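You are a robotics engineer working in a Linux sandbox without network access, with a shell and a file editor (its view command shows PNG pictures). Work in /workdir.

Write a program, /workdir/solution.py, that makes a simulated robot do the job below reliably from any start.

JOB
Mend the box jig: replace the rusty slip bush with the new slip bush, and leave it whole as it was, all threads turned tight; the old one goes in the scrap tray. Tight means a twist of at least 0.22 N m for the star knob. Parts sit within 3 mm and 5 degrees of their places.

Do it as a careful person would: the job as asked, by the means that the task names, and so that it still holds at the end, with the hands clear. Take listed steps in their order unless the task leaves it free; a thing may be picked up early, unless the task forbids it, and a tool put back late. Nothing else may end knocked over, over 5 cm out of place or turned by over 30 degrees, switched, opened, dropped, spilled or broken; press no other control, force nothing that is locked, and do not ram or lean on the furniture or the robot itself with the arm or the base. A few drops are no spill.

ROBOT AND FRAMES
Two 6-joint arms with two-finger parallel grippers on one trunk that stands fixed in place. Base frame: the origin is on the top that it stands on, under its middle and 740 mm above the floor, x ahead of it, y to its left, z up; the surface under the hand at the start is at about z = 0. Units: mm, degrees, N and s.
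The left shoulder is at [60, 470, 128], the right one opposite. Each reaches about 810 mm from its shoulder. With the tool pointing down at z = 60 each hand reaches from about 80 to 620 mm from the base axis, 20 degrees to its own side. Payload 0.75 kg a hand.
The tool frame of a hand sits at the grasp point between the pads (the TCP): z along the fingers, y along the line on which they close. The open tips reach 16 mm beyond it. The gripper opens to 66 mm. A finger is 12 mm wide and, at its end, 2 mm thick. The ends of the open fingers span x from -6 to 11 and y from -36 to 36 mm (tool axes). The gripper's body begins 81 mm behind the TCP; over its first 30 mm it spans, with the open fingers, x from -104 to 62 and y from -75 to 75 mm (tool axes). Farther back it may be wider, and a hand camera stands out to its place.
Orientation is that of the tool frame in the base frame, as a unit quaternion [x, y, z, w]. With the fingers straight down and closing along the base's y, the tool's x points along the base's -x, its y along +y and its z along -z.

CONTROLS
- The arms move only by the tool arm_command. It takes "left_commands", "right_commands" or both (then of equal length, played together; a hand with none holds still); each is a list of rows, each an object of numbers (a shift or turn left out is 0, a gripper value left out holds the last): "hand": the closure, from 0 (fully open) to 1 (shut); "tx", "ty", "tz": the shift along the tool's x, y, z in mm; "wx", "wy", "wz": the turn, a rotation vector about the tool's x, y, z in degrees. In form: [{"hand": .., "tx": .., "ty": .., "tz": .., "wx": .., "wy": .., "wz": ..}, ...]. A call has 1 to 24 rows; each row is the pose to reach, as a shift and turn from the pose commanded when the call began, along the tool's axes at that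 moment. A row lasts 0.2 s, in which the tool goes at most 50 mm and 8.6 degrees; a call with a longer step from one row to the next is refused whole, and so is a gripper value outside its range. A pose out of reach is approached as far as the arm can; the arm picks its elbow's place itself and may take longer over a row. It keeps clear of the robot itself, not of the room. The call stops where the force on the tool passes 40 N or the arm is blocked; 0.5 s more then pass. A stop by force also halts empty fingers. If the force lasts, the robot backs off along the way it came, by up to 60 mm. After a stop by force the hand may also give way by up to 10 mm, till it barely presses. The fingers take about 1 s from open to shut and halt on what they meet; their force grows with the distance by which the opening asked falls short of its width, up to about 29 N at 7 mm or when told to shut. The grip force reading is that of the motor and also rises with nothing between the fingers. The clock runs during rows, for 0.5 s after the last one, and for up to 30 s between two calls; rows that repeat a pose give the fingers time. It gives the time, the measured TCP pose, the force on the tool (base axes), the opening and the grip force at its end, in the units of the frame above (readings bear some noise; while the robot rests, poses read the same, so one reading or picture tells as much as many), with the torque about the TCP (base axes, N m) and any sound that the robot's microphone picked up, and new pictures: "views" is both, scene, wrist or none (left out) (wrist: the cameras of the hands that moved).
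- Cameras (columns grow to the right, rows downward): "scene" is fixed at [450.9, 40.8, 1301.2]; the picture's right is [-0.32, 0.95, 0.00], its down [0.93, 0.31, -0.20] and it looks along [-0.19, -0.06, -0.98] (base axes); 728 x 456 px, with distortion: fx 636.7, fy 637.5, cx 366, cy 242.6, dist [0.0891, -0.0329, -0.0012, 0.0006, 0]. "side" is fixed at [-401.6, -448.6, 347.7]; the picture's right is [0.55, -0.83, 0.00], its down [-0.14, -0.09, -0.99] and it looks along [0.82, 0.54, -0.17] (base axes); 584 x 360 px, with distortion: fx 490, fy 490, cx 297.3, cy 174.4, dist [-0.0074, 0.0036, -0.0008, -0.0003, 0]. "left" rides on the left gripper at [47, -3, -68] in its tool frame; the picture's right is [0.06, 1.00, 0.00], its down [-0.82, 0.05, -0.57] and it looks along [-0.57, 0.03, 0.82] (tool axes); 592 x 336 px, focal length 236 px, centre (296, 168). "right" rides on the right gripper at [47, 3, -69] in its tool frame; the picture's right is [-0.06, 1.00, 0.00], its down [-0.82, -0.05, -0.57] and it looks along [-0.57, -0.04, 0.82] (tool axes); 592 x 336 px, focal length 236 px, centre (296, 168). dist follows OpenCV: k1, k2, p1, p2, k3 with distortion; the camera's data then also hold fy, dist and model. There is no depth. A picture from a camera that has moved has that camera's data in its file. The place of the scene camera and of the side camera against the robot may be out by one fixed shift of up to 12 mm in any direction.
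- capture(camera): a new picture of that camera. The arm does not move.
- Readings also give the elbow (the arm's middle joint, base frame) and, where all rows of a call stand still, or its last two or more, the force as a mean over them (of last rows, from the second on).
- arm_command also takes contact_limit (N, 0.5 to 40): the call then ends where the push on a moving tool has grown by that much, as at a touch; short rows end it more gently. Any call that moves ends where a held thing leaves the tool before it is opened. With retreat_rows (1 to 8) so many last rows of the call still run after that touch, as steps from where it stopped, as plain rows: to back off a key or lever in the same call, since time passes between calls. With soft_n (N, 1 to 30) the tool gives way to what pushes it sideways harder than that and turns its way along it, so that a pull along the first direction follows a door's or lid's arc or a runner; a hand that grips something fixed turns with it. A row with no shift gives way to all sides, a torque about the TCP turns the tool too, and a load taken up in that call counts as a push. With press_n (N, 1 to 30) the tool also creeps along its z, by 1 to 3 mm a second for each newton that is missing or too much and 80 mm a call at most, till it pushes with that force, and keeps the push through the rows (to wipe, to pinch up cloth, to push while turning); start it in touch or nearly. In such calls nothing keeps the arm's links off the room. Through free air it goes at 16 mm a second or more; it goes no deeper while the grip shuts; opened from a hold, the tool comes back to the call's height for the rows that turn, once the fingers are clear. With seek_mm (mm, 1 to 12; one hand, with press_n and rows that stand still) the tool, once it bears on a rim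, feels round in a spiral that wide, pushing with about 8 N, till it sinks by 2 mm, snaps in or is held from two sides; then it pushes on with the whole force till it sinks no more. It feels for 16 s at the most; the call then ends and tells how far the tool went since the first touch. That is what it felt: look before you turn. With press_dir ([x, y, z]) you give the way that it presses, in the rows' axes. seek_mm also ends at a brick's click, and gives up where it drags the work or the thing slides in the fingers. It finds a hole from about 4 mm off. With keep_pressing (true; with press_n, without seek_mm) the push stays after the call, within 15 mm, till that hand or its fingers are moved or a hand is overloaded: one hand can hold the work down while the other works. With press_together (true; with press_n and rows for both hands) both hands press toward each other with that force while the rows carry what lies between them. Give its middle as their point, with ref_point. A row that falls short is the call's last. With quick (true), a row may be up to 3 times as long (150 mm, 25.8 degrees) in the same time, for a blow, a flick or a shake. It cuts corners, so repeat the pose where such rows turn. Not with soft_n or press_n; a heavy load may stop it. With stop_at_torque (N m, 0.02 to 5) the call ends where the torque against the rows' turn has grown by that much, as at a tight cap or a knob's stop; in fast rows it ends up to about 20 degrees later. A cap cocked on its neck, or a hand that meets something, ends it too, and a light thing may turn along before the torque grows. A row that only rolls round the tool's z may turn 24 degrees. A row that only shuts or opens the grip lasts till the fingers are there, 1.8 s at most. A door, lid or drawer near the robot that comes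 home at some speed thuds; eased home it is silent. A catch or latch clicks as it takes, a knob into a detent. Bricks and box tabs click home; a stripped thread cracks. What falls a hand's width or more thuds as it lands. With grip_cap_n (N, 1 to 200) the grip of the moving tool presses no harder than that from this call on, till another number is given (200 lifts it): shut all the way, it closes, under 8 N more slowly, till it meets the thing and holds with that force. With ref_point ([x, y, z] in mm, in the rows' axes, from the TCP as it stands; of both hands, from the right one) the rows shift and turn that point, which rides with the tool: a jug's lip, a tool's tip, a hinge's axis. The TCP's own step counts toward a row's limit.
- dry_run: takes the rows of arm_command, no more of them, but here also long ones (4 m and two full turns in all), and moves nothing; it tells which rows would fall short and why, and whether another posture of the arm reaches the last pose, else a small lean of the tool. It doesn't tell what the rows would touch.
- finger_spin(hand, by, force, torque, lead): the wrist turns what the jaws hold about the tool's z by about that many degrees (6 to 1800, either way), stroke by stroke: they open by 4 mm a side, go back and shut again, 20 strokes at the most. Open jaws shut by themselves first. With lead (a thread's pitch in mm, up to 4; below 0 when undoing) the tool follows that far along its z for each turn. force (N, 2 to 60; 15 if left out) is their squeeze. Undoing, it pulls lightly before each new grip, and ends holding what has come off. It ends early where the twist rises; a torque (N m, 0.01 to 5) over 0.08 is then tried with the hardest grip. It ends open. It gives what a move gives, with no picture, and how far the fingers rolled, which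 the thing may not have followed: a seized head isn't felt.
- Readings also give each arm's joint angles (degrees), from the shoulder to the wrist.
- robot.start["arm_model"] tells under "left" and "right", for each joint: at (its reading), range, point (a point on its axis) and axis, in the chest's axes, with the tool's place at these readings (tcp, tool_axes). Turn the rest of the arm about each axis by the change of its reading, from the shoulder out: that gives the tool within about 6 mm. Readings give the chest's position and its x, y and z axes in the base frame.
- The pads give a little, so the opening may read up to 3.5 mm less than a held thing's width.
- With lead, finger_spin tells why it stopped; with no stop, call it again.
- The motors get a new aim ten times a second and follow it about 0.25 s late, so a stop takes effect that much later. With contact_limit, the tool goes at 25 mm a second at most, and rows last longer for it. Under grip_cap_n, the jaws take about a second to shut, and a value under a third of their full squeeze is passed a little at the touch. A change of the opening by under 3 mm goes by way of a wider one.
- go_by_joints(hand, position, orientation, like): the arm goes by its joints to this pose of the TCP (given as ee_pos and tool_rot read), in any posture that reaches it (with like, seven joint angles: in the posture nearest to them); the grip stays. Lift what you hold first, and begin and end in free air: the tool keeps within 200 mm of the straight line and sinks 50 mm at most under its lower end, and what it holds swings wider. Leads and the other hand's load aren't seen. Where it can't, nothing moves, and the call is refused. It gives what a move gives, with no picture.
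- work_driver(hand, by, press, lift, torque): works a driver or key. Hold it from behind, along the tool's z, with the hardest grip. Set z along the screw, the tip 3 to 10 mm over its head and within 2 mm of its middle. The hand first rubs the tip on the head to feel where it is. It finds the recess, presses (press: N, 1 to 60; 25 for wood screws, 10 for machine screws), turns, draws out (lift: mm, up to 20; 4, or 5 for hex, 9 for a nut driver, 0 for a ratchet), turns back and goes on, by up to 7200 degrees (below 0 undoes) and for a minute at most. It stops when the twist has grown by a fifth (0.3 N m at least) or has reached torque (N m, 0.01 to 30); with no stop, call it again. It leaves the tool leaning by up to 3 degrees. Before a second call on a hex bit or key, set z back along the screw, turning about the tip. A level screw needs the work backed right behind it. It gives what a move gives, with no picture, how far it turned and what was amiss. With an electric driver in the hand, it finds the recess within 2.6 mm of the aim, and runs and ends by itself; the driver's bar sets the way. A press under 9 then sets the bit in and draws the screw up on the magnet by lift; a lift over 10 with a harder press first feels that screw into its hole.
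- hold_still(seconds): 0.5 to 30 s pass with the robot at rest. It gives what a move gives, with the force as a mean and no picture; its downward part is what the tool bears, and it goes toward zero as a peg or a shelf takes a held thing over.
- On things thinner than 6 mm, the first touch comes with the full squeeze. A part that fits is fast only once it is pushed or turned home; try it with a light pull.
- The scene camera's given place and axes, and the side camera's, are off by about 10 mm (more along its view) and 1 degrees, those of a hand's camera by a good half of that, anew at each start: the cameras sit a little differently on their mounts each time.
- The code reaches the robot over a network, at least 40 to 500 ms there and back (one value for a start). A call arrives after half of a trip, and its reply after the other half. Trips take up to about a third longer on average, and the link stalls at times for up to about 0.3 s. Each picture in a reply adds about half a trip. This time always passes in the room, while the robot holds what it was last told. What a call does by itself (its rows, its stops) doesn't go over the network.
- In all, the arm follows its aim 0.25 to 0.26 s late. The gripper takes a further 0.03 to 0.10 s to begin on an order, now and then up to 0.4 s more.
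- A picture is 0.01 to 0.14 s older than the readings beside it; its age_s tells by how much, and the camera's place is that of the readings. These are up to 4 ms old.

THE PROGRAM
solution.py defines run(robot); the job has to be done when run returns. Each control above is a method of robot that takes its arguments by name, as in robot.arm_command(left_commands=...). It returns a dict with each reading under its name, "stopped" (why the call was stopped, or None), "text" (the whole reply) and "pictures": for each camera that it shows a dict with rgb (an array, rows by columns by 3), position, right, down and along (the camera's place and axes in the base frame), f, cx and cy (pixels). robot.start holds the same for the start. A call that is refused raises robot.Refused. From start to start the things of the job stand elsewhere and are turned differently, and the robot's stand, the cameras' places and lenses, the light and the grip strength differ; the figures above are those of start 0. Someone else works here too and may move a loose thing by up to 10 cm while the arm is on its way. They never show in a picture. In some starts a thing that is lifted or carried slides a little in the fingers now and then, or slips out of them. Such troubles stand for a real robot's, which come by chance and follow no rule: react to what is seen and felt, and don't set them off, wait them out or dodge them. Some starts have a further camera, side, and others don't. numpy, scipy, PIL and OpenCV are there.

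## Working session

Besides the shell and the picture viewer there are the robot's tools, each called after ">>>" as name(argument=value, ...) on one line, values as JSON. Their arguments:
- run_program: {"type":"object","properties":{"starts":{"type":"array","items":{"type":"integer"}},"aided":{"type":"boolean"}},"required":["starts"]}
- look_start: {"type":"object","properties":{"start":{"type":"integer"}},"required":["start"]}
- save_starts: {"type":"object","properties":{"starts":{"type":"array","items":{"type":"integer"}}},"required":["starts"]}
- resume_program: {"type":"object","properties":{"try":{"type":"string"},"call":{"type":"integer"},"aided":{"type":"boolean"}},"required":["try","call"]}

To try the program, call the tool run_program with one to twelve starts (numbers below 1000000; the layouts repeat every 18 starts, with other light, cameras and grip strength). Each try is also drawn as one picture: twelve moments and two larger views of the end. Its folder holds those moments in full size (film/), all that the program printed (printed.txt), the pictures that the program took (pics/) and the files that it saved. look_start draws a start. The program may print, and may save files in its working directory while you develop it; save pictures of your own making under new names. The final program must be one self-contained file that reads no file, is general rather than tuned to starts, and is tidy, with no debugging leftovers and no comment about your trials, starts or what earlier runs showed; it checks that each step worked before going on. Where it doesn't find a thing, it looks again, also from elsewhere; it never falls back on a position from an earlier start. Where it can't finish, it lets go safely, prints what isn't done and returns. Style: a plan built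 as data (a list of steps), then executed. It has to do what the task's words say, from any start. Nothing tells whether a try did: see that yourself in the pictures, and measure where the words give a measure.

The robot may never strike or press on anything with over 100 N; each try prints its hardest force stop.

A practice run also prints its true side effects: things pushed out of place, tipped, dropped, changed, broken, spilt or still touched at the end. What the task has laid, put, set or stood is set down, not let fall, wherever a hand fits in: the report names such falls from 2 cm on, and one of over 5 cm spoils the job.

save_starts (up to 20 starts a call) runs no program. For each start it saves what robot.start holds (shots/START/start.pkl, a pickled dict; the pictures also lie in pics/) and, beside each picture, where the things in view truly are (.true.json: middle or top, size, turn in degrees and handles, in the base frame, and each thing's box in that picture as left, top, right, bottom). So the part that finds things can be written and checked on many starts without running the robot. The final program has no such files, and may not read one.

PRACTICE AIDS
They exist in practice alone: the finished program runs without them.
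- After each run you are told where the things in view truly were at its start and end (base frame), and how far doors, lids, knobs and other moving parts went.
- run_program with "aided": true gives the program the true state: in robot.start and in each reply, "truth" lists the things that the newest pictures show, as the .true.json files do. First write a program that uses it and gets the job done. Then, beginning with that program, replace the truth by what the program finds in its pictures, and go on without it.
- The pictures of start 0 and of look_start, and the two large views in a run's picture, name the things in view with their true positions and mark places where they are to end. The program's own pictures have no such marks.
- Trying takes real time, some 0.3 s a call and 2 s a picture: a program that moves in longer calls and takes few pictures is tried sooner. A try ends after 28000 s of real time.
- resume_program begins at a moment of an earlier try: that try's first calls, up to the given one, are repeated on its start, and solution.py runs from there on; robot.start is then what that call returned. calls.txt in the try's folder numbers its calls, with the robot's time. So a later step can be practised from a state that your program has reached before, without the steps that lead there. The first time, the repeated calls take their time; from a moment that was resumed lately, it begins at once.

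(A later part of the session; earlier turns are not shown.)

View /workdir/runs/010_start10/film.png

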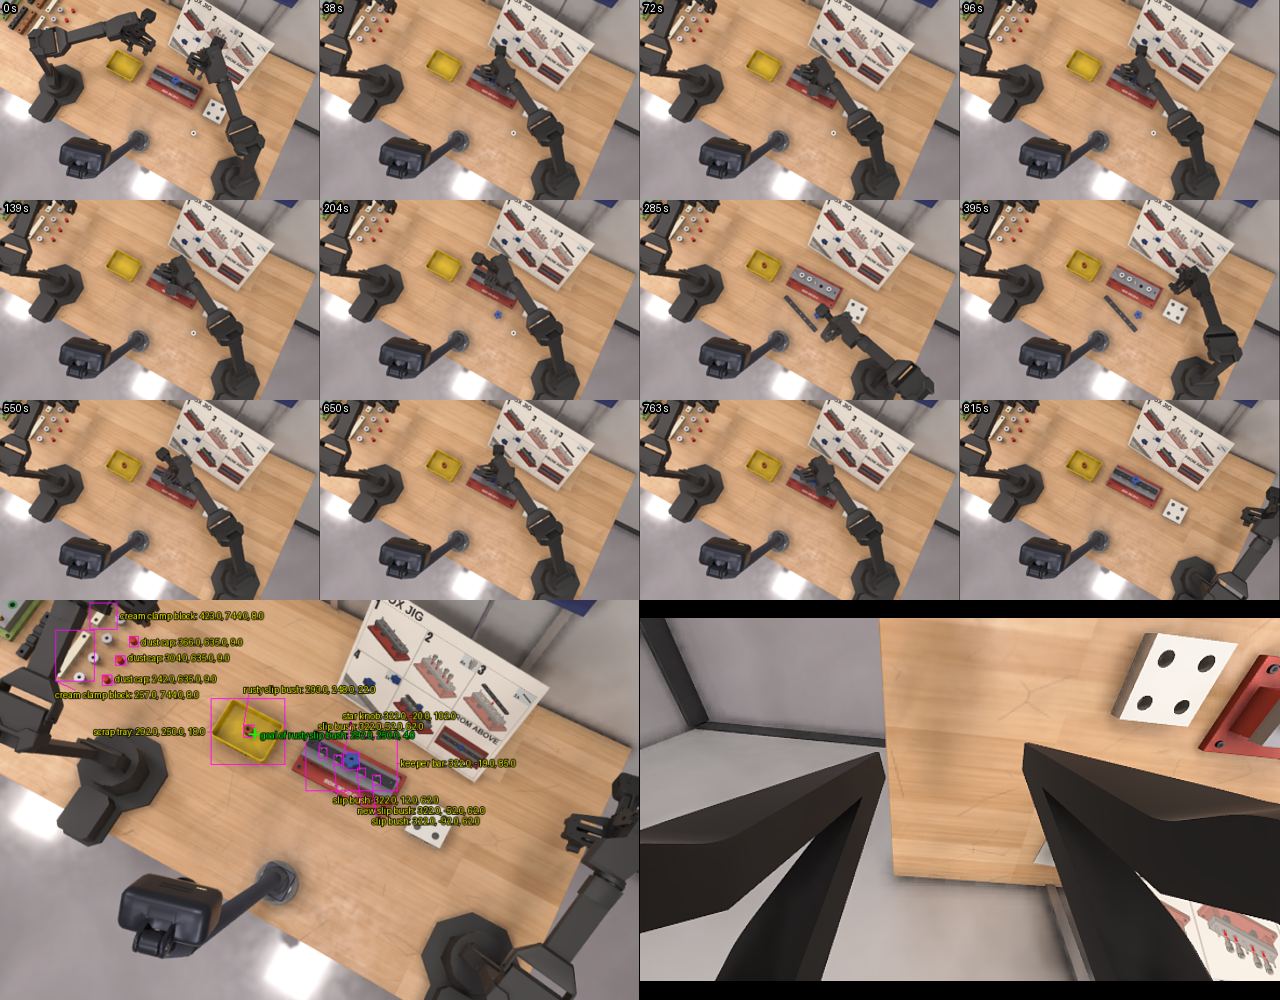

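```bash
cd /workdir; sed -n '428,830p' runs/010_start10/dbg.txt | cut -c1-190 | sed 's/^ *//' | grep -v "^pic \|^learn\|^travel\|^carry_over" | awk 'NR<=215'
```

```text
STATE 6 after call 229
fit new slip bush 
fetch new slip bush _ 
choose new slip bush ([  0. -32.  44.  -0.   0.])  => (right,v[-313.5   13.1   35.5   -0.6    0. ],[  94.3 -155.1   -0.1   86.1    0. ]) tool v[  94.5 -152.1   35.4   86.1    0. ]
pick new slip bush v[-313.5   13.1   35.5   -0.6    0. ] [  94.3 -155.1   -0.1   86.1    0. ] 
set_fingers 66.00  => #230 r v[  90.3 -165.7   92.  -105.9   19.7] op 65.7 F[2.2, 1.6, -1.7] Tz 0.04
move v[  90.3 -165.7  100.4 -105.9   19.7] v[  22.4 -158.2  100.4   86.1    0. ] v[  94.5 -152.1  100.4   86.1    0. ] v[  94.5 -152.1  100.4   86.1    0. ]  => #232 r v[  93.9 -152.
sight new slip bush 
search new slip bush (0.77,[  93.7 -155.4   -0.     4.3    0.2])
=> True [  93.7 -155.4   -0.     4.3    0.2] TRUE ([93.0, -154.0, 18.0], -75.0, 0)
set_fingers 39  => #234 r v[  93.9 -154.7  100.4   86.3    0.7] op 38.8 F[-3.1, -2.4, -0.6] Tz -0.01
move v[  93.9 -152.3   59.4   86.3    0.2] pace=12 => #235 r v[  93.3 -151.4   60.3   86.4    0.1] op 38.8 F[1.1, 0.5, 1.9] Tz -0.01
sight new slip bush 
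search new slip bush (0.68,[  94.1 -155.3   -0.8    3.7    0.3])
=> True [  94.1 -155.3   -0.8    3.7    0.3] TRUE ([93.0, -154.0, 18.0], -75.0, 0)
move v[  94.3 -152.5   34.7   86.7    0.3] pace=12 => #237 r v[  94.7 -152.4   34.3   86.7    0.3] op 38.8 F[0.6, 0.2, 1.5] Tz 0.0
set_fingers 0  => #238 r v[  94.9 -152.4   33.6   86.8    0.2] op 22.8 F[0.8, 0.4, 8.8] Tz -0.01
lift_out new slip bush v[-313.4   12.4   34.4   -0.6    0.1] 
move v[  94.9 -152.4   63.6   86.8    0.2] pace=4 free=False => #239 r v[  95.4 -152.7   62.    86.9    0.1] op 22.8 F[-0.4, -0.1, -3.1] Tz -0.03
feel_grip  
fit look (0.64, 75)
fit feel_grip (0.51, 34)
fit feel_grip (0.62, 37)
=> held [-13.82   0.43  40.79  -0.46 -19.2   -0.04] at [  95.6 -138.9   21.3   86.9   19.2] TRUE ([95.0, -155.0, 47.0], -75.0, 0)
=> True
put_in new slip bush 
move v[  95.4 -152.7  170.1   86.9    0.1] v[  0.1 -32.4 170.1 -60.1  19.2] v[  0.1 -32.4 125.1 -60.1  19.2]  => #242 r v[  0.2 -32.2 123.5 -60.1  19.4] op 22.8 F[0.5, 0.1, 1.1] Tz 0
feel_grip  
fit feel_grip (0.55, 35)
fit feel_grip (0.68, 43)
=> held [ 2.81  0.1  34.29 -0.01 -1.83  0.05] at [-10.  -22.1  92.3 -59.7  17.5] TRUE ([-7.0, -27.0, 111.0], 140.0, 19)
move v[  1.9 -35.4 105.2 -60.    1.8] pace=8 => #244 r v[  1.7 -34.7 103.7 -60.1   2. ] op 22.8 F[-2.3, -5.9, -2.7] Tz 0.01
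move v[  1.9 -35.4 105.2 -60.    1.8] pace=8 => #245 r v[  1.6 -35.1 103.8 -60.2   1.5] op 22.8 F[2.4, 4.4, -2.4] Tz 0.01
move v[  1.9 -35.4 105.2 -60.    1.8] pace=8 => #246 r v[  1.1 -34.8 105.1 -60.2   2. ] op 22.8 F[3.2, 5.0, -0.6] Tz 0.0
move v[  1.9 -35.4 105.2 -60.    1.8] pace=8 => #247 r v[  2.2 -35.5 105.7 -60.    2. ] op 22.8 F[3.0, 4.5, -2.2] Tz -0.04
feel_grip  
fit feel_grip (0.7, 45)
=> held [ 3.35 -0.1  33.64  0.45 -1.36  0.05] at [  1.1 -31.8  72.9 -60.1   0.7] TRUE ([1.0, -32.0, 91.0], 138.0, 2)
move v[  1.9 -35.7  98.6 -59.9   1.4] pace=3 => #249 r v[  1.5 -35.1  97.1 -60.    1.2] op 22.8 F[0.5, 1.5, 1.9] Tz 0.01
move v[  1.9 -35.7  98.6 -59.9   1.4] pace=3 => #250 r v[  1.1 -34.7  97.7 -60.    1.6] op 22.8 F[3.6, 5.9, -1.0] Tz -0.04
move v[  1.9 -35.7  98.6 -59.9   1.4] pace=3 => #251 r v[  1.6 -35.9  97.9 -59.9   1.4] op 22.8 F[1.3, 2.5, -2.1] Tz 0.0
move v[  1.9 -35.7  98.6 -59.9   1.4] pace=3 => #252 r v[  2.6 -35.5  98.9 -60.    1.4] op 22.8 F[-3.2, -4.3, -1.7] Tz -0.02
move v[  1.9 -35.7  98.6 -59.9   1.4] pace=3 => #253 r v[  1.9 -34.4  98.9 -59.6   1.5] op 22.8 F[3.0, 3.6, -1.7] Tz 0.02
move v[  1.9 -35.7  98.6 -59.9   1.4] pace=3 => #254 r v[  1.8 -34.6  99.  -59.9   1.6] op 22.8 F[3.8, 6.0, -1.5] Tz 0.02
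move v[  1.9 -35.7  98.6 -59.9   1.4] pace=3 => #255 r v[  1.6 -34.9  99.  -59.9   1.6] op 22.8 F[2.8, 6.6, -0.8] Tz 0.0
move v[  1.9 -35.7  91.6 -59.9   1.4] pace=1.50 free=False => #256 r v[  1.8 -36.5  91.9 -59.9   1.2] op 22.8 F[0.0, 0.7, 1.3] Tz -0.02
move v[  1.9 -35.7  76.1 -59.9   1.4] pace=2.50 free=False => #257 r v[  2.2 -36.4  77.7 -60.    1.3] op 22.8 F[-0.3, 2.1, 9.6] Tz -0.01
let_go  
set_fingers 39  => #258 r v[  6.7 -34.4  78.  -60.3   2.3] op 37.6 F[7.1, 8.7, 10.6] Tz -0.03
move v[  6.7 -34.4 110.  -60.3   2.3] pace=10 => #259 r v[  7.  -33.5 110.6 -60.5   2.6] op 38.8 F[-0.8, -0.8, -2.8] Tz 0.06
sight new slip bush 
=> True [  0.1 -32.1  44.3 -60.    0.4] TRUE ([0.0, -32.0, 62.0], 138.0, 0)
STATE 7 after call 260
fit keeper bar 
fetch keeper bar _ 
choose keeper bar ([ 0.  0. 80. -0.  0.])  => (right,v[-316.5   16.1   18.    89.4    0. ],[-152.2   -4.9   -1.7  -20.2    0.2]) tool v[-151.2   -2.1   16.4   69.8    0.2]
pick keeper bar v[-316.5   16.1   18.    89.4    0. ] [-152.2   -4.9   -1.7  -20.2    0.2] 
set_fingers 66.00  => #261 r v[  7.7 -33.7 112.8 -60.7   2.9] op 65.7 F[0.5, 0.2, -1.7] Tz -0.01
move v[  7.7 -33.7 132.8 -60.7   2.9] v[-151.2   -2.1  132.8   69.8    0.2] v[-151.2   -2.1   81.4   69.8    0.2]  => #263 r v[-152.1   -1.8   81.7   70.     0.2] op 65.7 F[0.9, 0.7,
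sight keeper bar 
search keeper bar (0.93,[-153.2   -5.6   -0.7  -20.2    0.3])
=> True [-153.2   -5.6   -0.7  -20.2    0.3] TRUE ([-152.0, -4.0, 5.0], -110.0, 0)
set_fingers 38  => #265 r v[-154.6   -4.3   81.3   69.8    0.4] op 37.6 F[-0.8, -0.4, 1.2] Tz 0.02
move v[-152.2   -2.8   41.3   69.8    0.3] pace=12 => #266 r v[-152.4   -3.    42.7   69.8    0.4] op 37.6 F[1.2, 0.8, 1.8] Tz 0.0
sight keeper bar 
search keeper bar (0.91,[-153.3   -6.9   -0.   -20.2    0.2])
=> True [-153.3   -6.9   -0.   -20.2    0.2] TRUE ([-152.0, -4.0, 5.0], -110.0, 0)
move v[-152.3   -4.1   18.    69.8    0.2] pace=12 => #268 r v[-152.1   -4.4   18.3   69.7    0.3] op 37.6 F[0.5, 1.0, 1.6] Tz -0.02
set_fingers 0  => #269 r v[-151.6   -4.6   18.1   69.7    0.2] op 22.0 F[0.6, 2.1, 8.6] Tz -0.02
lift_out keeper bar v[-315.7   15.9   18.1   89.4    0.2] 
move v[-151.6   -4.6   50.1   69.7    0.2] pace=4 free=False => #270 r v[-152.    -6.5   45.    69.9    0.6] op 22.0 F[-0.4, 0.6, -6.0] Tz 0.01
feel_grip  
fit feel_grip (0.95, 203)
=> held [ 3.51  0.01 17.67 -0.5   0.21 90.09] at [-153.1  -10.    27.3  -20.2    0.4] TRUE ([-151.0, -7.0, 32.0], -110.0, 0)
=> True
put_in keeper bar 
move v[-152.    -6.5  137.7   69.9    0.6] v[ -0.1   3.6 137.7  90.1   0.5] v[ -0.1   3.6 137.7  90.1   0.5]  => #272 r v[  0.2   2.  134.3  89.9   0.8] op 22.0 F[-3.1, -6.7, -5.6] T
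feel_grip  
fit feel_grip (0.94, 201)
=> held [ 3.42  0.03 17.85 -0.75  0.33 90.08] at [  0.2  -1.6 116.5  -0.2   0.8] TRUE ([1.0, 0.0, 122.0], -90.0, 1)
move v[ -0.2   3.5 126.8  90.1   0.7] pace=8 => #274 r v[  0.2   2.6 126.2  90.2   0.8] op 22.0 F[5.5, 8.3, -2.0] Tz -0.02
move v[ -0.2   3.5 126.8  90.1   0.7] pace=8 => #275 r v[ -0.4   2.7 126.1  90.2   0.8] op 22.0 F[4.6, 8.0, -2.0] Tz 0.0
move v[ -0.2   3.5 126.8  90.1   0.7] pace=8 => #276 r v[ -0.1   2.4 122.3  90.2   0.8] op 22.0 F[4.2, 8.0, -2.9] Tz -0.02
move v[ -0.2   3.5 126.8  90.1   0.7] pace=8 => #277 r v[ -0.3   2.9 125.5  90.2   0.8] op 22.0 F[-0.3, -1.0, -6.1] Tz 0.0
move v[ -0.2   3.5 126.8  90.1   0.7] pace=8 => #278 r v[ -0.5   3.3 126.   90.2   0.8] op 22.0 F[1.4, 1.9, -4.7] Tz 0.03
feel_grip  
fit feel_grip (0.93, 198)
=> held [ 3.04  0.   18.18 -0.75  0.25 90.09] at [ -0.2   0.2 107.9   0.2   0.1] TRUE ([0.0, 1.0, 114.0], -90.0, 1)
move v[ -0.2   3.1 121.2  90.1   0.7] pace=3 => #280 r v[ -0.4   2.7 120.7  90.2   0.5] op 22.0 F[3.6, 7.6, -1.8] Tz -0.01
move v[ -0.2   3.1 121.2  90.1   0.7] pace=3 => #281 r v[  0.    2.1 118.3  90.2   0.6] op 22.0 F[-2.8, -7.0, -4.9] Tz 0.02
move v[ -0.2   3.1 121.2  90.1   0.7] pace=3 => #282 r v[ -0.6   2.6 120.2  90.2   0.8] op 22.0 F[-0.2, -0.5, -5.9] Tz 0.0
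move v[ -0.2   3.1 121.2  90.1   0.7] pace=3 => #283 r v[  0.1   3.7 122.3  90.    0.7] op 22.0 F[2.8, 4.2, -4.2] Tz 0.04
move v[ -0.2   3.1 121.2  90.1   0.7] pace=3 => #284 r v[ -0.7   1.8 117.2  89.9   0.9] op 22.0 F[-0.1, -1.4, -1.2] Tz 0.05
move v[ -0.2   3.1 121.2  90.1   0.7] pace=3 => #285 r v[ -0.1   2.8 117.5  90.    0.8] op 22.0 F[-3.5, -7.0, -3.9] Tz 0.02
move v[ -0.2   3.1 121.2  90.1   0.7] pace=3 => #286 r v[ -0.6   3.5 120.1  90.    0.7] op 22.0 F[1.3, 2.4, -5.8] Tz -0.03
move v[ -0.2   3.1 114.2  90.1   0.7] pace=1.50 free=False => #287 r v[ -0.8   2.8 115.   89.9   0.7] op 22.0 F[3.1, 7.0, -2.2] Tz -0.02
move v[-0.2  3.1 96.7 90.1  0.7] pace=2.50 free=False => #288 r v[-0.4  2.5 97.6 90.1  0.6] op 22.0 F[-0.2, 0.8, 12.8] Tz 0.0
let_go  
set_fingers 38  => #289 r v[ 0.   2.3 95.8 90.2  0.7] op 38.0 F[-1.4, -2.6, -0.7] Tz -0.01
move v[  0.    2.3 127.8  90.2   0.7] pace=10 => #290 r v[  0.3   2.9 132.4  90.4   0.8] op 38.0 F[0.5, 0.4, -1.1] Tz -0.01
sight keeper bar 
=> True [ 0.1  0.5 78.8  0.   0.5] TRUE ([0.0, 1.0, 85.0], -90.0, 0)
STATE 8 after call 291
fit star knob 
fetch star knob _ 
choose star knob ([ 0.  0. 90. -0.  0.])  => (right,v[-316.5   13.1   24.    -0.6    0. ],[-117.9  -83.8   -0.2  179.9    0.2]) tool v[-117.9  -83.7   23.8  179.9    0.2]
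pick star knob v[-316.5   13.1   24.    -0.6    0. ] [-117.9  -83.8   -0.2  179.9    0.2] 
set_fingers 66.00  => #292 r v[  1.2   3.4 135.2  90.3   1. ] op 65.7 F[2.4, 4.0, 0.2] Tz -0.01
move v[  1.2   3.4 135.2  90.3   1. ] v[-117.9  -83.7  135.2  179.9    0.2] v[-117.9  -83.7   88.8  179.9    0.2]  => #293 r v[-117.8  -82.7   92.1  180.     0.1] op 65.7 F[0.8, 0.7,
sight star knob 
search star knob (0.85,[-120.2  -83.5    1.1  -35.8    0.1])
=> True [-120.2  -83.5    1.1  -35.8    0.1] TRUE ([-119.0, -82.0, 12.0], -36.0, 0)
set_fingers 49.50  => #295 r v[-118.8  -82.9   90.8  180.     0.2] op 49.8 F[0.1, 0.2, 1.8] Tz 0.0
move v[-120.2  -83.4   49.1 -179.8    0.1] pace=12 => #296 r v[-119.2  -82.6   52.  -179.9    0.1] op 49.8 F[0.6, 0.1, 1.8] Tz -0.03
sight star knob 
search star knob (0.83,[-120.1  -84.7    2.    35.6    0.3])
=> True [-120.1  -84.7    2.    35.6    0.3] TRUE ([-119.0, -82.0, 12.0], -36.0, 0)
move v[-120.3  -84.7   26.   179.6    0.3] pace=12 => #298 r v[-119.6  -83.9   26.7  179.9    0.4] op 49.8 F[0.8, 0.7, 1.9] Tz -0.02
move v[-120.3  -84.7   26.   179.6    0.3] pace=12 => #299 r v[-120.1  -83.8   26.5  179.5    0.3] op 49.8 F[-0.9, 0.6, 1.2] Tz -0.01
move v[-120.3  -84.7   26.   179.6    0.3] pace=12 => #300 r v[-120.3  -84.1   26.2  179.5    0.3] op 49.8 F[0.7, 1.3, 1.4] Tz 0.01
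set_fingers 0  => #301 r v[-121.4  -85.    25.2  179.6    0.3] op 33.1 F[0.1, 0.5, 6.9] Tz -0.06
lift_out star knob v[-315.4   13.4   23.2   -0.6    0. ] 
move v[-121.4  -85.    47.2  179.6    0.3] pace=4 free=False => #302 r v[-121.4  -84.    49.2  179.6    0.5] op 33.1 F[0.3, 0.6, -2.9] Tz 0.05
feel_grip  
fit feel_grip (0.94, 76)
=> held [ 1.91 -0.   22.78 -0.01  1.49  0.06] at [-119.3  -84.    26.4  179.5    1.9] TRUE ([-119.0, -81.0, 36.0], -36.0, 0)
=> True
put_in star knob 
move v[-121.4  -84.   142.8  179.6    0.5] v[  0.4   1.3 142.8  72.1   1.5] v[  0.4   1.3 142.8  72.1   1.5]  => #304 r v[ -0.1   1.2 143.   72.2   1.5] op 33.1 F[-1.6, -4.1, -1.5] T
feel_grip  
fit feel_grip (0.7, 57)
=> held [ 2.12  0.21 22.68  0.05  1.76  0.63] at [ -0.8  -0.3 119.5  71.5   0.2] TRUE ([0.0, 1.0, 132.0], -144.0, 1)
move v[  0.6   1.3 131.7  72.6   1.8] pace=8 => #306 r v[  0.9   0.1 130.8  72.5   1.6] op 33.1 F[0.5, 2.1, 2.4] Tz -0.04
move v[  0.6   1.3 131.7  72.6   1.8] pace=8 => #307 r v[  0.3   1.4 131.8  72.9   1.6] op 33.1 F[-3.9, -5.7, -1.9] Tz 0.0
feel_grip  
fit feel_grip (0.6, 49)
fit feel_grip (0.6, 49)
=> held [ 1.36 -0.08 23.51  0.17  1.28 -0.66] at [  0.2   0.9 108.3  73.6   0.5] TRUE ([0.0, 2.0, 121.0], -143.0, 1)
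move v[  0.3   0.8 126.5  71.3   1.3] pace=3 => #309 r v[ -0.    0.6 124.4  71.3   1.3] op 33.1 F[-0.8, -1.3, 0.8] Tz -0.01
move v[  0.3   0.8 126.5  71.3   1.3] pace=3 => #310 r v[  0.2   0.9 125.4  71.4   1.3] op 33.1 F[-3.1, -6.0, -2.6] Tz 0.02
move v[  0.3   0.8 126.5  71.3   1.3] pace=3 => #311 r v[  0.2   0.8 125.6  71.4   1.3] op 33.1 F[-3.2, -5.6, -2.0] Tz 0.0
move v[  0.3   0.8 126.5  71.3   1.3] pace=3 => #312 r v[  0.4   1.  125.7  71.4   1.3] op 33.1 F[-2.7, -5.6, -2.1] Tz -0.01
move v[  0.3   0.8 126.5  71.3   1.3] pace=3 => #313 r v[  0.1   0.5 131.8  71.1   1.5] op 33.1 F[0.9, 2.6, -1.7] Tz 0.0
!! put_in Trouble('the right hand met something on its way')
!! fit Trouble('the right hand met something on its way')
PRINT Trying to put the star knob on its stud: the right hand met something on its way.
recover  
set_down ([-115.6    2.     0.    -0.6    0. ],[115.9  47.7   0.   -0.6   0. ],[-116.1  -46.     0.    -0.6    0. ],[-121.1   50.1    0.    -0.6    0. ]..) 
move v[  0.1   0.5 151.8  71.1   1.5] v[-116.4    2.1  151.8  178.8    1.3] v[-116.4    2.1   63.5  178.8    1.3]  => #314 r v[-118.1    2.1   66.6  178.6    1.4] op 33.1 F[0.0, 0.5,
feel_grip  
fit feel_grip (0.95, 78)
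=> held [ 1.93  0.04 22.89  0.07  1.28  0.21] at [-116.7    2.    43.7  178.4    0.1] TRUE ([-116.0, 4.0, 56.0], -37.0, 1)
move v[-117.     2.1   30.9  179.6    1.3] pace=12 => #316 r v[-118.     2.8   31.2  179.4    1.5] op 33.1 F[-0.3, 1.1, 1.8] Tz 0.01
move v[-117.     2.1   20.9  179.6    1.3] pace=2.50 free=False => #317 r v[-116.2    3.    22.7  179.7    1.2] op 33.1 F[-1.0, 0.7, 14.0] Tz -0.03
let_go 45 
set_fingers 49.50  => #318 r v[-116.5    1.9   19.5  179.7    1.2] op 49.0 F[0.4, 1.8, 0.8] Tz 0.01
move v[-116.5    1.9   64.5  179.7    1.2] pace=10 => #319 r v[-116.3    2.6   66.6  179.9    1.1] op 49.0 F[-0.8, -0.6, -3.4] Tz 0.01
sight star knob 
search star knob (0.80,[-115.8    4.1   -0.8 -180.     0. ])
=> True [-115.8    4.1   -0.8 -180.     0. ] TRUE ([-115.0, 6.0, 12.0], -36.0, 0)
STATE 8 after call 320
fit star knob 
fetch star knob _ 
choose star knob ([ 0.  0. 90. -0.  0.])  => (right,v[-316.5   13.1   24.    -0.6    0. ],[-115.8    4.1   -0.8 -180.     0. ]) tool v[-115.8    4.1   23.2 -180.     0. ]
pick star knob v[-316.5   13.1   24.    -0.6    0. ] [-115.8    4.1   -0.8 -180.     0. ] 
set_fingers 66.00  => #321 r v[-115.5    3.3   69.8  179.7    1.1] op 66.1 F[-0.4, -1.7, -2.4] Tz -0.01
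move v[-115.5    3.3   88.2  179.7    1.1] v[-115.8    4.1   88.2 -180.     0. ] v[-115.8    4.1   88.2 -180.     0. ]  => #322 r v[-116.2    3.7   85.1  179.8    0.2] op 66.1 F[-0.9
sight star knob 
search star knob (0.87,[-115.9    4.7   -1.1   36.2    0.1])
=> True [-115.9    4.7   -1.1   36.2    0.1] TRUE ([-115.0, 6.0, 12.0], -36.0, 0)
set_fingers 49.50  => #324 r v[-116.     4.2   85.5  179.8    0.1] op 50.2 F[-0.9, -3.8, -0.5] Tz 0.0
move v[-115.9    4.8   46.9 -179.8    0.1] pace=12 => #325 r v[-115.9    5.6   47.3  180.     0.1] op 50.2 F[0.7, 0.6, 1.2] Tz -0.04
sight star knob 
search star knob (0.82,[-115.7    3.5   -0.5  -36.2    0.3])
=> True [-115.7    3.5   -0.5  -36.2    0.3] TRUE ([-115.0, 6.0, 12.0], -36.0, 0)
move v[-115.8    3.5   23.5  179.8    0.3] pace=12 => #327 r v[-115.5    3.5   23.7  179.8    0.4] op 50.2 F[1.0, 1.0, 1.5] Tz -0.02
set_fingers 0  => #328 r v[-116.3    3.4   22.1  179.8    0.4] op 33.1 F[-0.7, -1.3, 4.7] Tz -0.02
lift_out star knob v[-316.    13.2   22.6   -0.6    0.2] 
move v[-116.3    3.4   44.1  179.8    0.4] pace=4 free=False => #329 r v[-116.7    3.5   45.3  179.9    0.6] op 33.1 F[-0.8, 0.5, -2.8] Tz -0.01
feel_grip  
fit feel_grip (0.93, 75)
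=> held [ 1.48  0.05 21.97 -0.2   1.43 -0.  ] at [-115.     3.5   23.3  179.9    2. ] TRUE ([-115.0, 6.0, 36.0], -36.0, 0)
=> True
put_in star knob 
move v[-116.7    3.5  142.   179.9    0.6] v[  0.3   0.9 142.   72.    1.4] v[  0.3   0.9 142.   72.    1.4]  => #331 r v[  0.5   1.2 143.3  72.    1.4] op 33.1 F[-3.6, -6.0, -2.4] T
feel_grip  
fit feel_grip (0.66, 53)
=> held [ 0.94  0.05 22.53 -0.17  1.   -0.12] at [  0.4   0.5 120.9  72.1   0.3] TRUE ([1.0, 1.0, 134.0], -144.0, 1)
move v[  0.2   0.5 131.5  71.9   1. ] pace=8 => #333 r v[  0.1  -0.8 130.3  71.8   0.9] op 33.1 F[0.9, 1.3, 0.6] Tz -0.03
move v[  0.2   0.5 131.5  71.9   1. ] pace=8 => #334 r v[ -0.1  -1.  129.8  72.    0.7] op 33.1 F[-2.6, -5.6, -2.2] Tz 0.02
move v[  0.2   0.5 131.5  71.9   1. ] pace=8 => #335 r v[ -0.3  -0.1 131.4  72.    0.9] op 33.1 F[-2.6, -6.2, -2.8] Tz 0.02
move v[  0.2   0.5 131.5  71.9   1. ] pace=8 => #336 r v[ -0.2   0.1 131.7  71.9   1. ] op 33.1 F[-3.1, -5.9, -1.9] Tz 0.0
feel_grip  
fit feel_grip (0.64, 52)
=> held [ 0.98  0.06 22.37 -0.1   0.67  0.04] at [ -0.1  -0.1 109.2  71.9   0.4] TRUE ([0.0, 1.0, 122.0], -144.0, 1)
move v[  0.2   0.7 125.4  72.    0.7] pace=3 => #338 r v[  0.5   0.3 124.1  71.8   0.8] op 33.1 F[0.9, 1.3, 1.3] Tz 0.0
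move v[  0.2   0.7 125.4  72.    0.7] pace=3 => #339 r v[  1.    1.2 125.5  71.8   0.5] op 33.1 F[-3.2, -6.7, -2.3] Tz 0.01
move v[  0.2   0.7 125.4  72.    0.7] pace=3 => #340 r v[  0.9   1.6 127.3  72.    1. ] op 33.1 F[4.0, 7.8, 1.1] Tz -0.02
move v[  0.2   0.7 125.4  72.    0.7] pace=3 => #341 r v[  0.3   0.5 127.1  72.    1. ] op 33.1 F[3.4, 7.9, 0.1] Tz -0.01
move v[  0.2   0.7 125.4  72.    0.7] pace=3 => #342 r v[  0.5   0.9 126.8  72.3   0.8] op 33.1 F[-3.1, -5.6, -2.0] Tz 0.01
move v[  0.2   0.7 125.4  72.    0.7] pace=3 => #343 r v[ -0.4   0.4 122.3  72.    0.6] op 33.1 F[-0.3, -1.7, 0.1] Tz 0.01
move v[  0.2   0.7 125.4  72.    0.7] pace=3 => #344 r v[  0.1   0.  123.   71.9   0.5] op 33.1 F[-3.1, -4.5, -0.9] Tz 0.0
move v[  0.2   0.7 118.4  72.    0.7] pace=1.50 free=False => #345 r v[ -0.1  -0.6 119.4  71.9   0.4] op 33.1 F[-1.3, -0.1, 11.9] Tz -0.02
move v[  0.2   0.7 118.4  72.    0.7] pace=2.50 free=False => #346 r v[ -0.1  -0.5 119.4  71.9   0.4] op 33.1 F[-0.8, -2.1, 9.1] Tz -0.01
STATE 9 after call 346
tighten  
grip_knob -144.00 
set_fingers 49.50  => #347 r v[  0.1  -0.  117.5  72.1   0.5] op 49.0 F[2.2, 2.2, 1.5] Tz 0.01
move v[   0.     0.   121.5 -144.     0. ]  => #348 r v[   0.8    2.4  122.8 -143.8    0.4] op 49.0 F[0.5, -0.1, 1.5] Tz -0.03
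sight star knob 
=> True [-1.  -0.6 97.  71.4  0.4] TRUE ([0.0, 0.0, 110.0], -144.0, 0)
move v[  -1.    -0.6  121.  -144.6    0. ] pace=12 => #350 r v[  -1.3    0.2  124.  -144.3    0.3] op 49.0 F[3.9, 8.3, 0.6] Tz 0.03
move v[  -1.    -0.6  121.  -144.6    0. ] pace=12 => #351 r v[  -1.5   -1.5  119.9 -144.6    0.4] op 49.0 F[-2.9, -3.6, -0.6] Tz 0.02
move v[  -1.    -0.6  121.  -144.6    0. ] pace=12 => #352 r v[  -0.4    0.7  123.3 -144.6    0.3] op 49.0 F[-0.4, 0.2, -1.1] Tz 0.01
move v[  -1.    -0.6  121.  -144.6    0. ] pace=12 => #353 r v[  -0.6    0.3  123.4 -144.6    0.5] op 49.0 F[3.0, 7.5, -0.1] Tz -0.04
```

```bash
cd /workdir; cat dev/showlog.py dev/util.py; python dev/showlog.py runs/010_start10 2 1.1 24 29 30 31
```

```text
import sys; sys.path.insert(0,'/workdir/dev')
from util import *
log=pickle.load(open(sys.argv[1]+'/log.pkl','rb')); ims=[]
for i in map(int,sys.argv[4:]):
    im=cv2.resize(log[i]['pic']['rgb'][...,::-1],None,fx=float(sys.argv[3]),fy=float(sys.argv[3]),interpolation=cv2.INTER_CUBIC).copy()
    cv2.putText(im,f"{i} {log[i]['tag']}",(4,14),0,0.5,(0,255,0),1); ims.append(im)
tile(ims,int(sys.argv[2]),'/tmp/m.png')
import sys, pickle, glob, time, os, json
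sys.path.insert(0,'/workdir/dev')
import numpy as np, cv2
np.set_printoptions(precision=2, suppress=True, linewidth=170)
def load(*parts):
    g={}
    for p in parts: exec(compile(open(f'/workdir/dev/{p}.py').read(),p,'exec'),g)
    return g
def overlay(view, items, k=2, crop=None, gamma=0.8):
    img=(255*(view.rgb[...,::-1]/255.)**gamma).astype(np.uint8)
    x0,y0,x1,y1=crop or (0,0,img.shape[1],img.shape[0])
    z=cv2.resize(img[y0:y1,x0:x1],None,fx=k,fy=k,interpolation=cv2.INTER_CUBIC)
    for frame,edges in items:
        if len(edges.points)==0: continue
        px,nn=view.trace(frame,edges); off,st=view.find_edges(px,nn,edges.tones,1.5)
        for p,o,s in zip(px,off,st):
            if np.isfinite(p).all():
                cv2.circle(z,tuple(np.round(((p-[x0,y0]+.5)*k-.5)*8).astype(int)),8,(0,255,0) if abs(o)<1 and s>10 else (255,0,255),-1,cv2.LINE_AA,3)
    return z
def tile(ims,cols,out):
    h=max(i.shape[0] for i in ims); w=max(i.shape[1] for i in ims)
    W=np.zeros((h*((len(ims)+cols-1)//cols),w*cols,3),np.uint8)
    for k,i in enumerate(ims): W[k//cols*h:k//cols*h+i.shape[0],k%cols*w:k%cols*w+i.shape[1]]=i
    cv2.imwrite(out,W)
```

View /tmp/m.png

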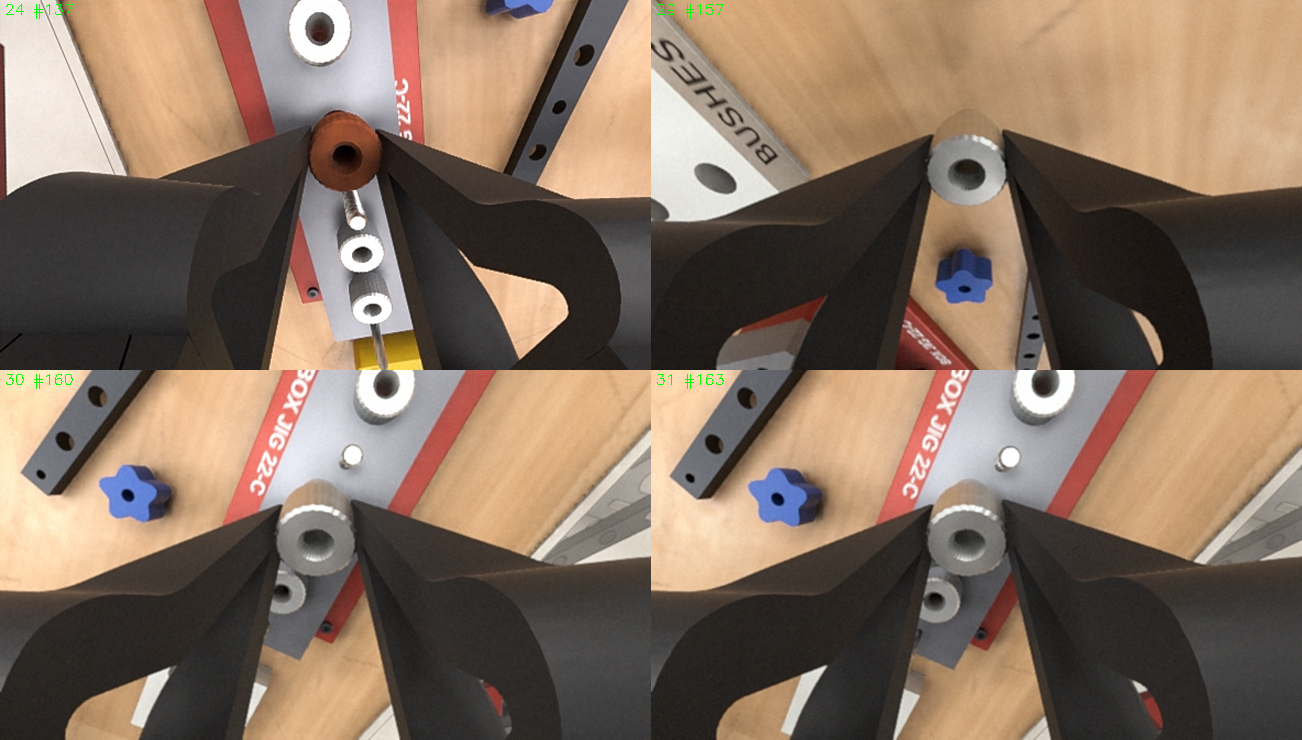

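```bash
cd /workdir; sed -n '695,830p' runs/010_start10/dbg.txt | cut -c1-190 | sed 's/^ *//' | grep -v "^pic \|^learn\|^travel\|^carry_over\|pace=12\|^sight\|set_fingers 49"
```

```text
set_fingers 0  => #356 r v[  -0.6   -0.6  120.7 -144.8    0.1] op 33.1 F[0.5, 1.0, 8.0] Tz 0.0
=> 6.99
move v[  -0.6   -0.6  118.7 -144.8    0.1] free=False => #357 r v[  -0.6   -0.7  120.6 -144.8    0.1] op 33.1 F[0.4, 1.0, 14.0] Tz -0.01
roll 96.00 pace=4.20 advance=0.33 stop_at_torque=0.15 => #358 r v[ -0.7  -1.1 120.2 119.4   0.1] op 33.4 F[0.2, 2.2, 14.8] Tz 0.06
roll 96.00 pace=4.20 advance=0.33 stop_at_torque=0.15 => #359 r v[ -1.4  -1.1 119.5  23.6   0.3] op 33.1 F[-0.9, -0.9, 11.2] Tz 0.05
roll 96.00 pace=4.20 advance=0.33 stop_at_torque=0.15 => #360 r v[ -1.1  -0.6 119.3 -72.7   0.2] op 33.4 F[-2.8, -4.6, 2.9] Tz 0.08
grip_knob -144.00 
move v[  -1.    -0.6  120.  -144.6    0. ]  => #363 r v[  -2.1   -0.2  125.5 -144.6    0.4] op 49.4 F[-0.3, -0.7, -1.1] Tz -0.01
=> True [ -1.2  -0.6  95.8 143.5   0.6] TRUE ([0.0, 0.0, 109.0], -72.0, 0)
set_fingers 0  => #368 r v[  -0.6   -1.2  119.6 -144.3    0.1] op 33.4 F[-2.7, -5.7, 4.5] Tz 0.02
=> 5.80
move v[  -0.6   -1.2  117.6 -144.3    0.1] free=False => #369 r v[  -0.6   -1.2  119.6 -144.3    0.2] op 33.4 F[0.9, 0.7, 11.8] Tz 0.07
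roll 96.00 pace=4.20 advance=0.33 stop_at_torque=0.15 => #370 r v[ -0.5  -0.9 119.2 119.7   0.2] op 33.4 F[-1.2, -1.4, 6.3] Tz 0.06
roll 96.00 pace=4.20 advance=0.33 stop_at_torque=0.15 => #371 r v[ -0.3  -1.1 118.8  23.9   0.3] op 33.4 F[-2.3, -4.6, 7.2] Tz 0.04
roll 96.00 pace=4.20 advance=0.33 stop_at_torque=0.15 => #372 r v[ -0.5  -1.4 118.4 -72.3   0.2] op 33.4 F[-1.3, -4.8, 4.3] Tz 0.05
grip_knob -144.00 
move v[  -1.2   -0.6  118.8 -144.5    0. ]  => #375 r v[  -0.5    0.4  126.1 -144.4    0.9] op 49.4 F[1.5, 2.2, -0.6] Tz 0.01
=> True [  -1.2   -0.7   94.8 -143.6    0.4] TRUE ([0.0, 0.0, 108.0], 1.0, 0)
set_fingers 0  => #378 r v[  -0.5   -0.5  116.3 -143.5    0.2] op 33.1 F[-0.5, 1.0, 5.6] Tz 0.05
=> 4.83
move v[  -0.5   -0.5  114.3 -143.5    0.2] free=False => #379 r v[  -0.5   -0.6  116.2 -143.5    0.1] op 33.1 F[-0.8, -0.9, 11.1] Tz -0.02
roll 96.00 pace=4.20 advance=0.33 stop_at_torque=0.15 => #380 r v[ -0.3  -1.4 116.  121.2   0.3] op 33.4 F[-0.4, 0.7, 13.6] Tz 0.04
roll 96.00 pace=4.20 advance=0.33 stop_at_torque=0.15 => #381 r v[ -1.3  -1.4 115.5  25.    0.3] op 33.1 F[-1.5, -2.0, 9.4] Tz 0.05
roll 96.00 pace=4.20 advance=0.33 stop_at_torque=0.15 => #382 r v[ -1.   -0.6 115.1 -71.1   0.2] op 33.4 F[-2.4, -3.9, 3.3] Tz 0.05
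grip_knob -144.00 
move v[  -1.2   -0.7  117.8 -143.6    0. ]  => #385 r v[  -1.1   -0.1  124.4 -143.5    0.6] op 49.4 F[-1.1, -1.1, -2.0] Tz 0.02
=> True [ -1.1  -0.7  94.  -70.8   0.3] TRUE ([0.0, 0.0, 107.0], 73.0, 0)
set_fingers 0  => #389 r v[  -0.8   -0.8  118.7 -142.5    0.1] op 33.1 F[-2.4, -6.1, 2.2] Tz 0.02
=> 4.03
move v[  -0.8   -0.8  116.7 -142.5    0.1] free=False => #390 r v[  -0.8   -0.9  118.5 -142.5    0.3] op 33.1 F[1.6, 3.8, 9.6] Tz -0.03
roll 96.00 pace=4.20 advance=0.33 stop_at_torque=0.15 => #391 r v[ -0.8  -1.3 118.1 122.2   0.1] op 33.1 F[-1.7, -5.9, 4.2] Tz 0.05
roll 96.00 pace=4.20 advance=0.33 stop_at_torque=0.15 => #392 r v[ -1.1  -0.8 117.7  26.    0.1] op 33.1 F[1.4, 0.2, 15.0] Tz 0.05
roll 96.00 pace=4.20 advance=0.33 stop_at_torque=0.15 => #393 r v[ -0.9  -0.5 117.3 -69.7   0. ] op 33.4 F[-3.2, -6.4, 2.3] Tz 0.06
grip_knob -144.00 
move v[  -1.1   -0.7  117.  -142.8    0. ]  => #396 r v[  -2.3   -0.2  118.4 -142.8    0.3] op 49.4 F[1.0, 2.6, -0.8] Tz 0.01
=> True [-1.  -0.7 93.1  2.2  0.2] TRUE ([0.0, 0.0, 106.0], 146.0, 0)
set_fingers 0  => #399 r v[  -0.6   -0.7  115.8 -142.     0.3] op 33.4 F[-3.7, -7.0, 1.1] Tz 0.02
=> 3.10
move v[  -0.6   -0.7  113.8 -142.     0.3] free=False => #400 r v[  -0.6   -0.7  115.7 -142.     0.3] op 33.4 F[-0.7, -1.0, 10.1] Tz -0.01
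roll 96.00 pace=4.20 advance=0.33 stop_at_torque=0.15 => #401 r v[ -0.5  -0.8 115.3 122.7   0.2] op 33.4 F[0.5, 3.1, 13.8] Tz 0.05
roll 96.00 pace=4.20 advance=0.33 stop_at_torque=0.15 => #402 r v[ -0.5  -0.9 115.   26.6   0.1] op 33.4 F[-2.7, -4.0, 8.0] Tz 0.04
roll 96.00 pace=4.20 advance=0.33 stop_at_torque=0.15 => #403 r v[ -0.5  -0.7 114.6 -69.3   0.2] op 33.4 F[-1.5, -2.1, 9.0] Tz 0.07
grip_knob -144.00 
move v[  -1.    -0.7  116.1 -141.8    0. ]  => #406 r v[  -0.8   -2.2  116.9 -141.8    0.2] op 49.4 F[-0.7, -1.1, -1.4] Tz 0.0
=> True [-1.1 -0.8 91.7 75.1  0.1] TRUE ([0.0, 0.0, 105.0], -141.0, 0)
set_fingers 0  => #409 r v[  -0.9   -1.2  115.7 -140.7    0.1] op 33.1 F[-3.2, -7.4, -0.5] Tz 0.04
=> 1.74
move v[  -0.9   -1.2  113.7 -140.7    0.1] free=False => #410 r v[  -0.9   -1.3  115.7 -140.6    0.1] op 33.1 F[1.1, 0.5, 14.2] Tz -0.07
roll 96.00 pace=4.20 advance=0.33 stop_at_torque=0.15 => #411 r v[ -0.6  -0.7 115.  124.    0.1] op 33.4 F[0.1, -1.1, 12.5] Tz 0.03
roll 96.00 pace=4.20 advance=0.33 stop_at_torque=0.15 => #412 r v[ -0.2  -0.7 114.5  28.1   0.2] op 33.1 F[-1.4, -3.3, 5.3] Tz 0.03
roll 96.00 pace=4.20 advance=0.33 stop_at_torque=0.15 => #413 r v[ -0.5  -1.3 114.  -68.4   0.2] op 33.4 F[-0.2, 0.2, 10.6] Tz 0.06
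grip_knob -144.00 
move v[  -1.1   -0.8  114.7 -140.9    0. ]  => #416 r v[  -1.6   -0.   119.9 -140.8    0.4] op 49.4 F[-1.3, -0.8, -2.0] Tz 0.03
=> True [ -1.   -0.6  91.  147.4   0.5] TRUE ([0.0, 0.0, 104.0], -68.0, 0)
set_fingers 0  => #422 r v[  -0.4   -0.3  114.5 -140.6    0.2] op 33.1 F[-3.9, -7.1, 1.1] Tz -0.02
=> 0.96
move v[  -0.4   -0.3  112.5 -140.6    0.2] free=False => #423 r v[  -0.4   -0.3  114.4 -140.7    0.2] op 33.1 F[-1.5, -0.5, 12.2] Tz -0.01
roll 96.00 pace=4.20 advance=0.33 stop_at_torque=0.15 => #424 r v[ -0.2  -1.2 114.  123.6   0.4] op 33.4 F[-5.9, -9.9, 3.5] Tz 0.08
roll 96.00 pace=4.20 advance=0.33 stop_at_torque=0.15 => #425 r v[ -1.2  -0.8 113.4  27.9   0.6] op 33.4 F[-4.6, -7.1, 4.8] Tz 0.05
roll 96.00 pace=4.20 advance=0.33 stop_at_torque=0.15 => #426 r v[ -0.9  -0.2 112.9 -68.2   0.4] op 33.4 F[-2.2, -4.5, 7.2] Tz 0.06
grip_knob -144.00 
move v[  -1.    -0.6  114.  -140.6    0. ]  => #429 r v[  -1.3    0.2  116.3 -140.5    0.4] op 49.4 F[3.7, 6.3, 1.2] Tz 0.0
=> True [  -0.8   -0.6   90.3 -139.9    0.5] TRUE ([0.0, 0.0, 103.0], 4.0, 0)
set_fingers 0  => #432 r v[  -0.8   -0.8  114.5 -140.2    0.1] op 33.4 F[-1.4, -1.2, 5.4] Tz -0.01
=> 0.28
move v[  -0.8   -0.8  112.5 -140.2    0.1] free=False => #433 r v[  -0.7   -0.8  114.5 -140.2    0.1] op 33.4 F[0.3, 1.5, 13.3] Tz -0.06
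roll 96.00 pace=4.20 advance=0.33 stop_at_torque=0.15 => #434 r v[ -0.6  -1.  113.9 124.2   0.1] op 33.4 F[-4.0, -6.0, 5.9] Tz 0.03
TEXT stopped in row 18 (right hand): the torque grew by the amount asked; the commanded pose is now the measured one
roll 96.00 pace=4.20 advance=0.33 stop_at_torque=0.15 => #435 r v[ -0.6  -1.  113.7  51.5   0.1] op 33.4 F[0.2, 1.4, 5.4] Tz -0.22 STOP stopped in row 18 (right hand): the torque grew by t
STATE 10 after call 435
finish  
let_go  
move v[ -0.1  -0.9 145.7  51.7   0.1] pace=10 => #438 r v[  0.4  -0.4 147.6  51.9   0.2] op 49.4 F[-0.5, -1.4, -2.4] Tz -0.02
overview  
move v[-21.7 -39.5 288.   51.9   0.2] v[  -1.7 -490.1  288.     9.4    0. ] v[  -1.7 -490.1  288.     9.4    0. ]  => #439 r v[  -3.9 -490.1  289.7    9.6    0.3] op 49.4 F[-2.8, 1.3, 
PRINT The jig is mended.
```

```bash
cd /workdir; cat > solution.py <<'E'
import numpy as np
from scipy.spatial.transform import Rotation as R
def run(robot):
    out=open('dbg.txt','w',buffering=1)
    cmd=0
    def show(r,tag):
        m=R.from_quat(r['right_tool_rot']).as_matrix(); yaw=np.degrees(np.arctan2(m[1,0],m[0,0]))
        k=[(t['yaw'],t['centre'][2],{a:b for a,b in t.items() if a not in('name','centre','yaw','box','size','tilt')}) for t in r.get('truth') or [] if t['name']=='star knob']
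        extra=[l for l in r.get('text','').split('\n') if l and not l.startswith(('left_','right_','chest','clock','truth')) and 'joints allow' not in l]
        print(tag,'j6',r['right_joint angles'][6],'yaw %.2f'%yaw,'Tz',r['right_torque'][2],'op',r['right_opening'],k[:1],extra,file=out)
    def roll(a):
        nonlocal cmd
        n=int(abs(a)/8)+1
        r=robot.arm_command(right_commands=[dict(wz=a*k/n,hand=1) for k in range(1,n+1)]+[dict(wz=a,hand=1)]); cmd+=a
        show(r,f'cmd {cmd}')
    show(robot.start,'start')
    robot.capture(camera='right')
    roll(40); roll(10)
    for i in range(30): roll(2)
    for i in range(10): roll(4)
    show(robot.capture(camera='right'),'end')
E
```

```text
(no output)
```

>>> resume_program(try="runs/010_start10", call=434, aided=true)

```text
start 10: the program crashed; ended at 846 s after 44 calls; force stops 0; side effects: jig knob is still touched; picture: runs/011_start10/film.png
truly, at the start (base frame, mm): slip bush middle [322.0, 52.0, 62.0], turned -90.0 degrees; slip bush middle [322.0, 12.0, 62.0], turned -90.0 degrees; new slip bush middle [156.0, -207.0, 18.0], turned 101.0 degrees; slip bush middle [322.0, -92.0, 62.0], turned -90.0 degrees; keeper bar middle [322.0, -20.0, 85.0], turned -90.0 degrees; star knob middle [322.0, -20.0, 102.0], turned -90.0 degrees; rusty slip bush middle [322.0, -52.0, 62.0], turned -90.0 degrees; scrap tray top [292.0, 250.0, 4.0], turned -90.0 degrees; scrap tray middle [292.0, 250.0, 18.0], turned -90.0 degrees; leaflet middle [570.0, -104.0, 133.0], turned -97.0 degrees
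truly, at the end (base frame, mm): slip bush middle [322.0, 52.0, 62.0], turned -90.0 degrees; slip bush middle [322.0, 12.0, 62.0], turned -90.0 degrees; new slip bush middle [322.0, -52.0, 62.0], turned 138.0 degrees; slip bush middle [322.0, -92.0, 62.0], turned -90.0 degrees; keeper bar middle [322.0, -19.0, 85.0], turned -90.0 degrees; star knob middle [322.0, -20.0, 102.0], turned 150.0 degrees; rusty slip bush middle [293.0, 248.0, 22.0], turned 135.0 degrees; scrap tray top [292.0, 250.0, 4.0], turned -90.0 degrees; leaflet middle [570.0, -104.0, 133.0], turned -97.0 degrees; scrap tray middle [292.0, 250.0, 18.0], turned -90.0 degrees; dust cap middle [304.0, 635.0, 9.0], turned 0.0 degrees; dust cap middle [366.0, 635.0, 9.0], turned 0.0 degrees; dust cap middle [242.0, 635.0, 9.0], turned 0.0 degrees; cream clamp block middle [257.0, 744.0, 8.0], turned -90.0 degrees; cream clamp block middle [423.0, 744.0, 8.0], turned -90.0 degrees; brown clamp block middle [257.0, 798.0, 12.0], turned -90.0 degrees
Traceback (most recent call last):
  File "solution.py", line 21, in run
    show(robot.capture(camera='right'),'end')
    ~~~~^^^^^^^^^^^^^^^^^^^^^^^^^^^^^^^^^^^^^
  File "solution.py", line 7, in show
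    m=R.from_quat(r['right_tool_rot']).as_matrix(); yaw=np.degrees(np.arctan2(m[1,0],m[0,0]))
                  ~^^^^^^^^^^^^^^^^^^
KeyError: 'right_tool_rot'
```

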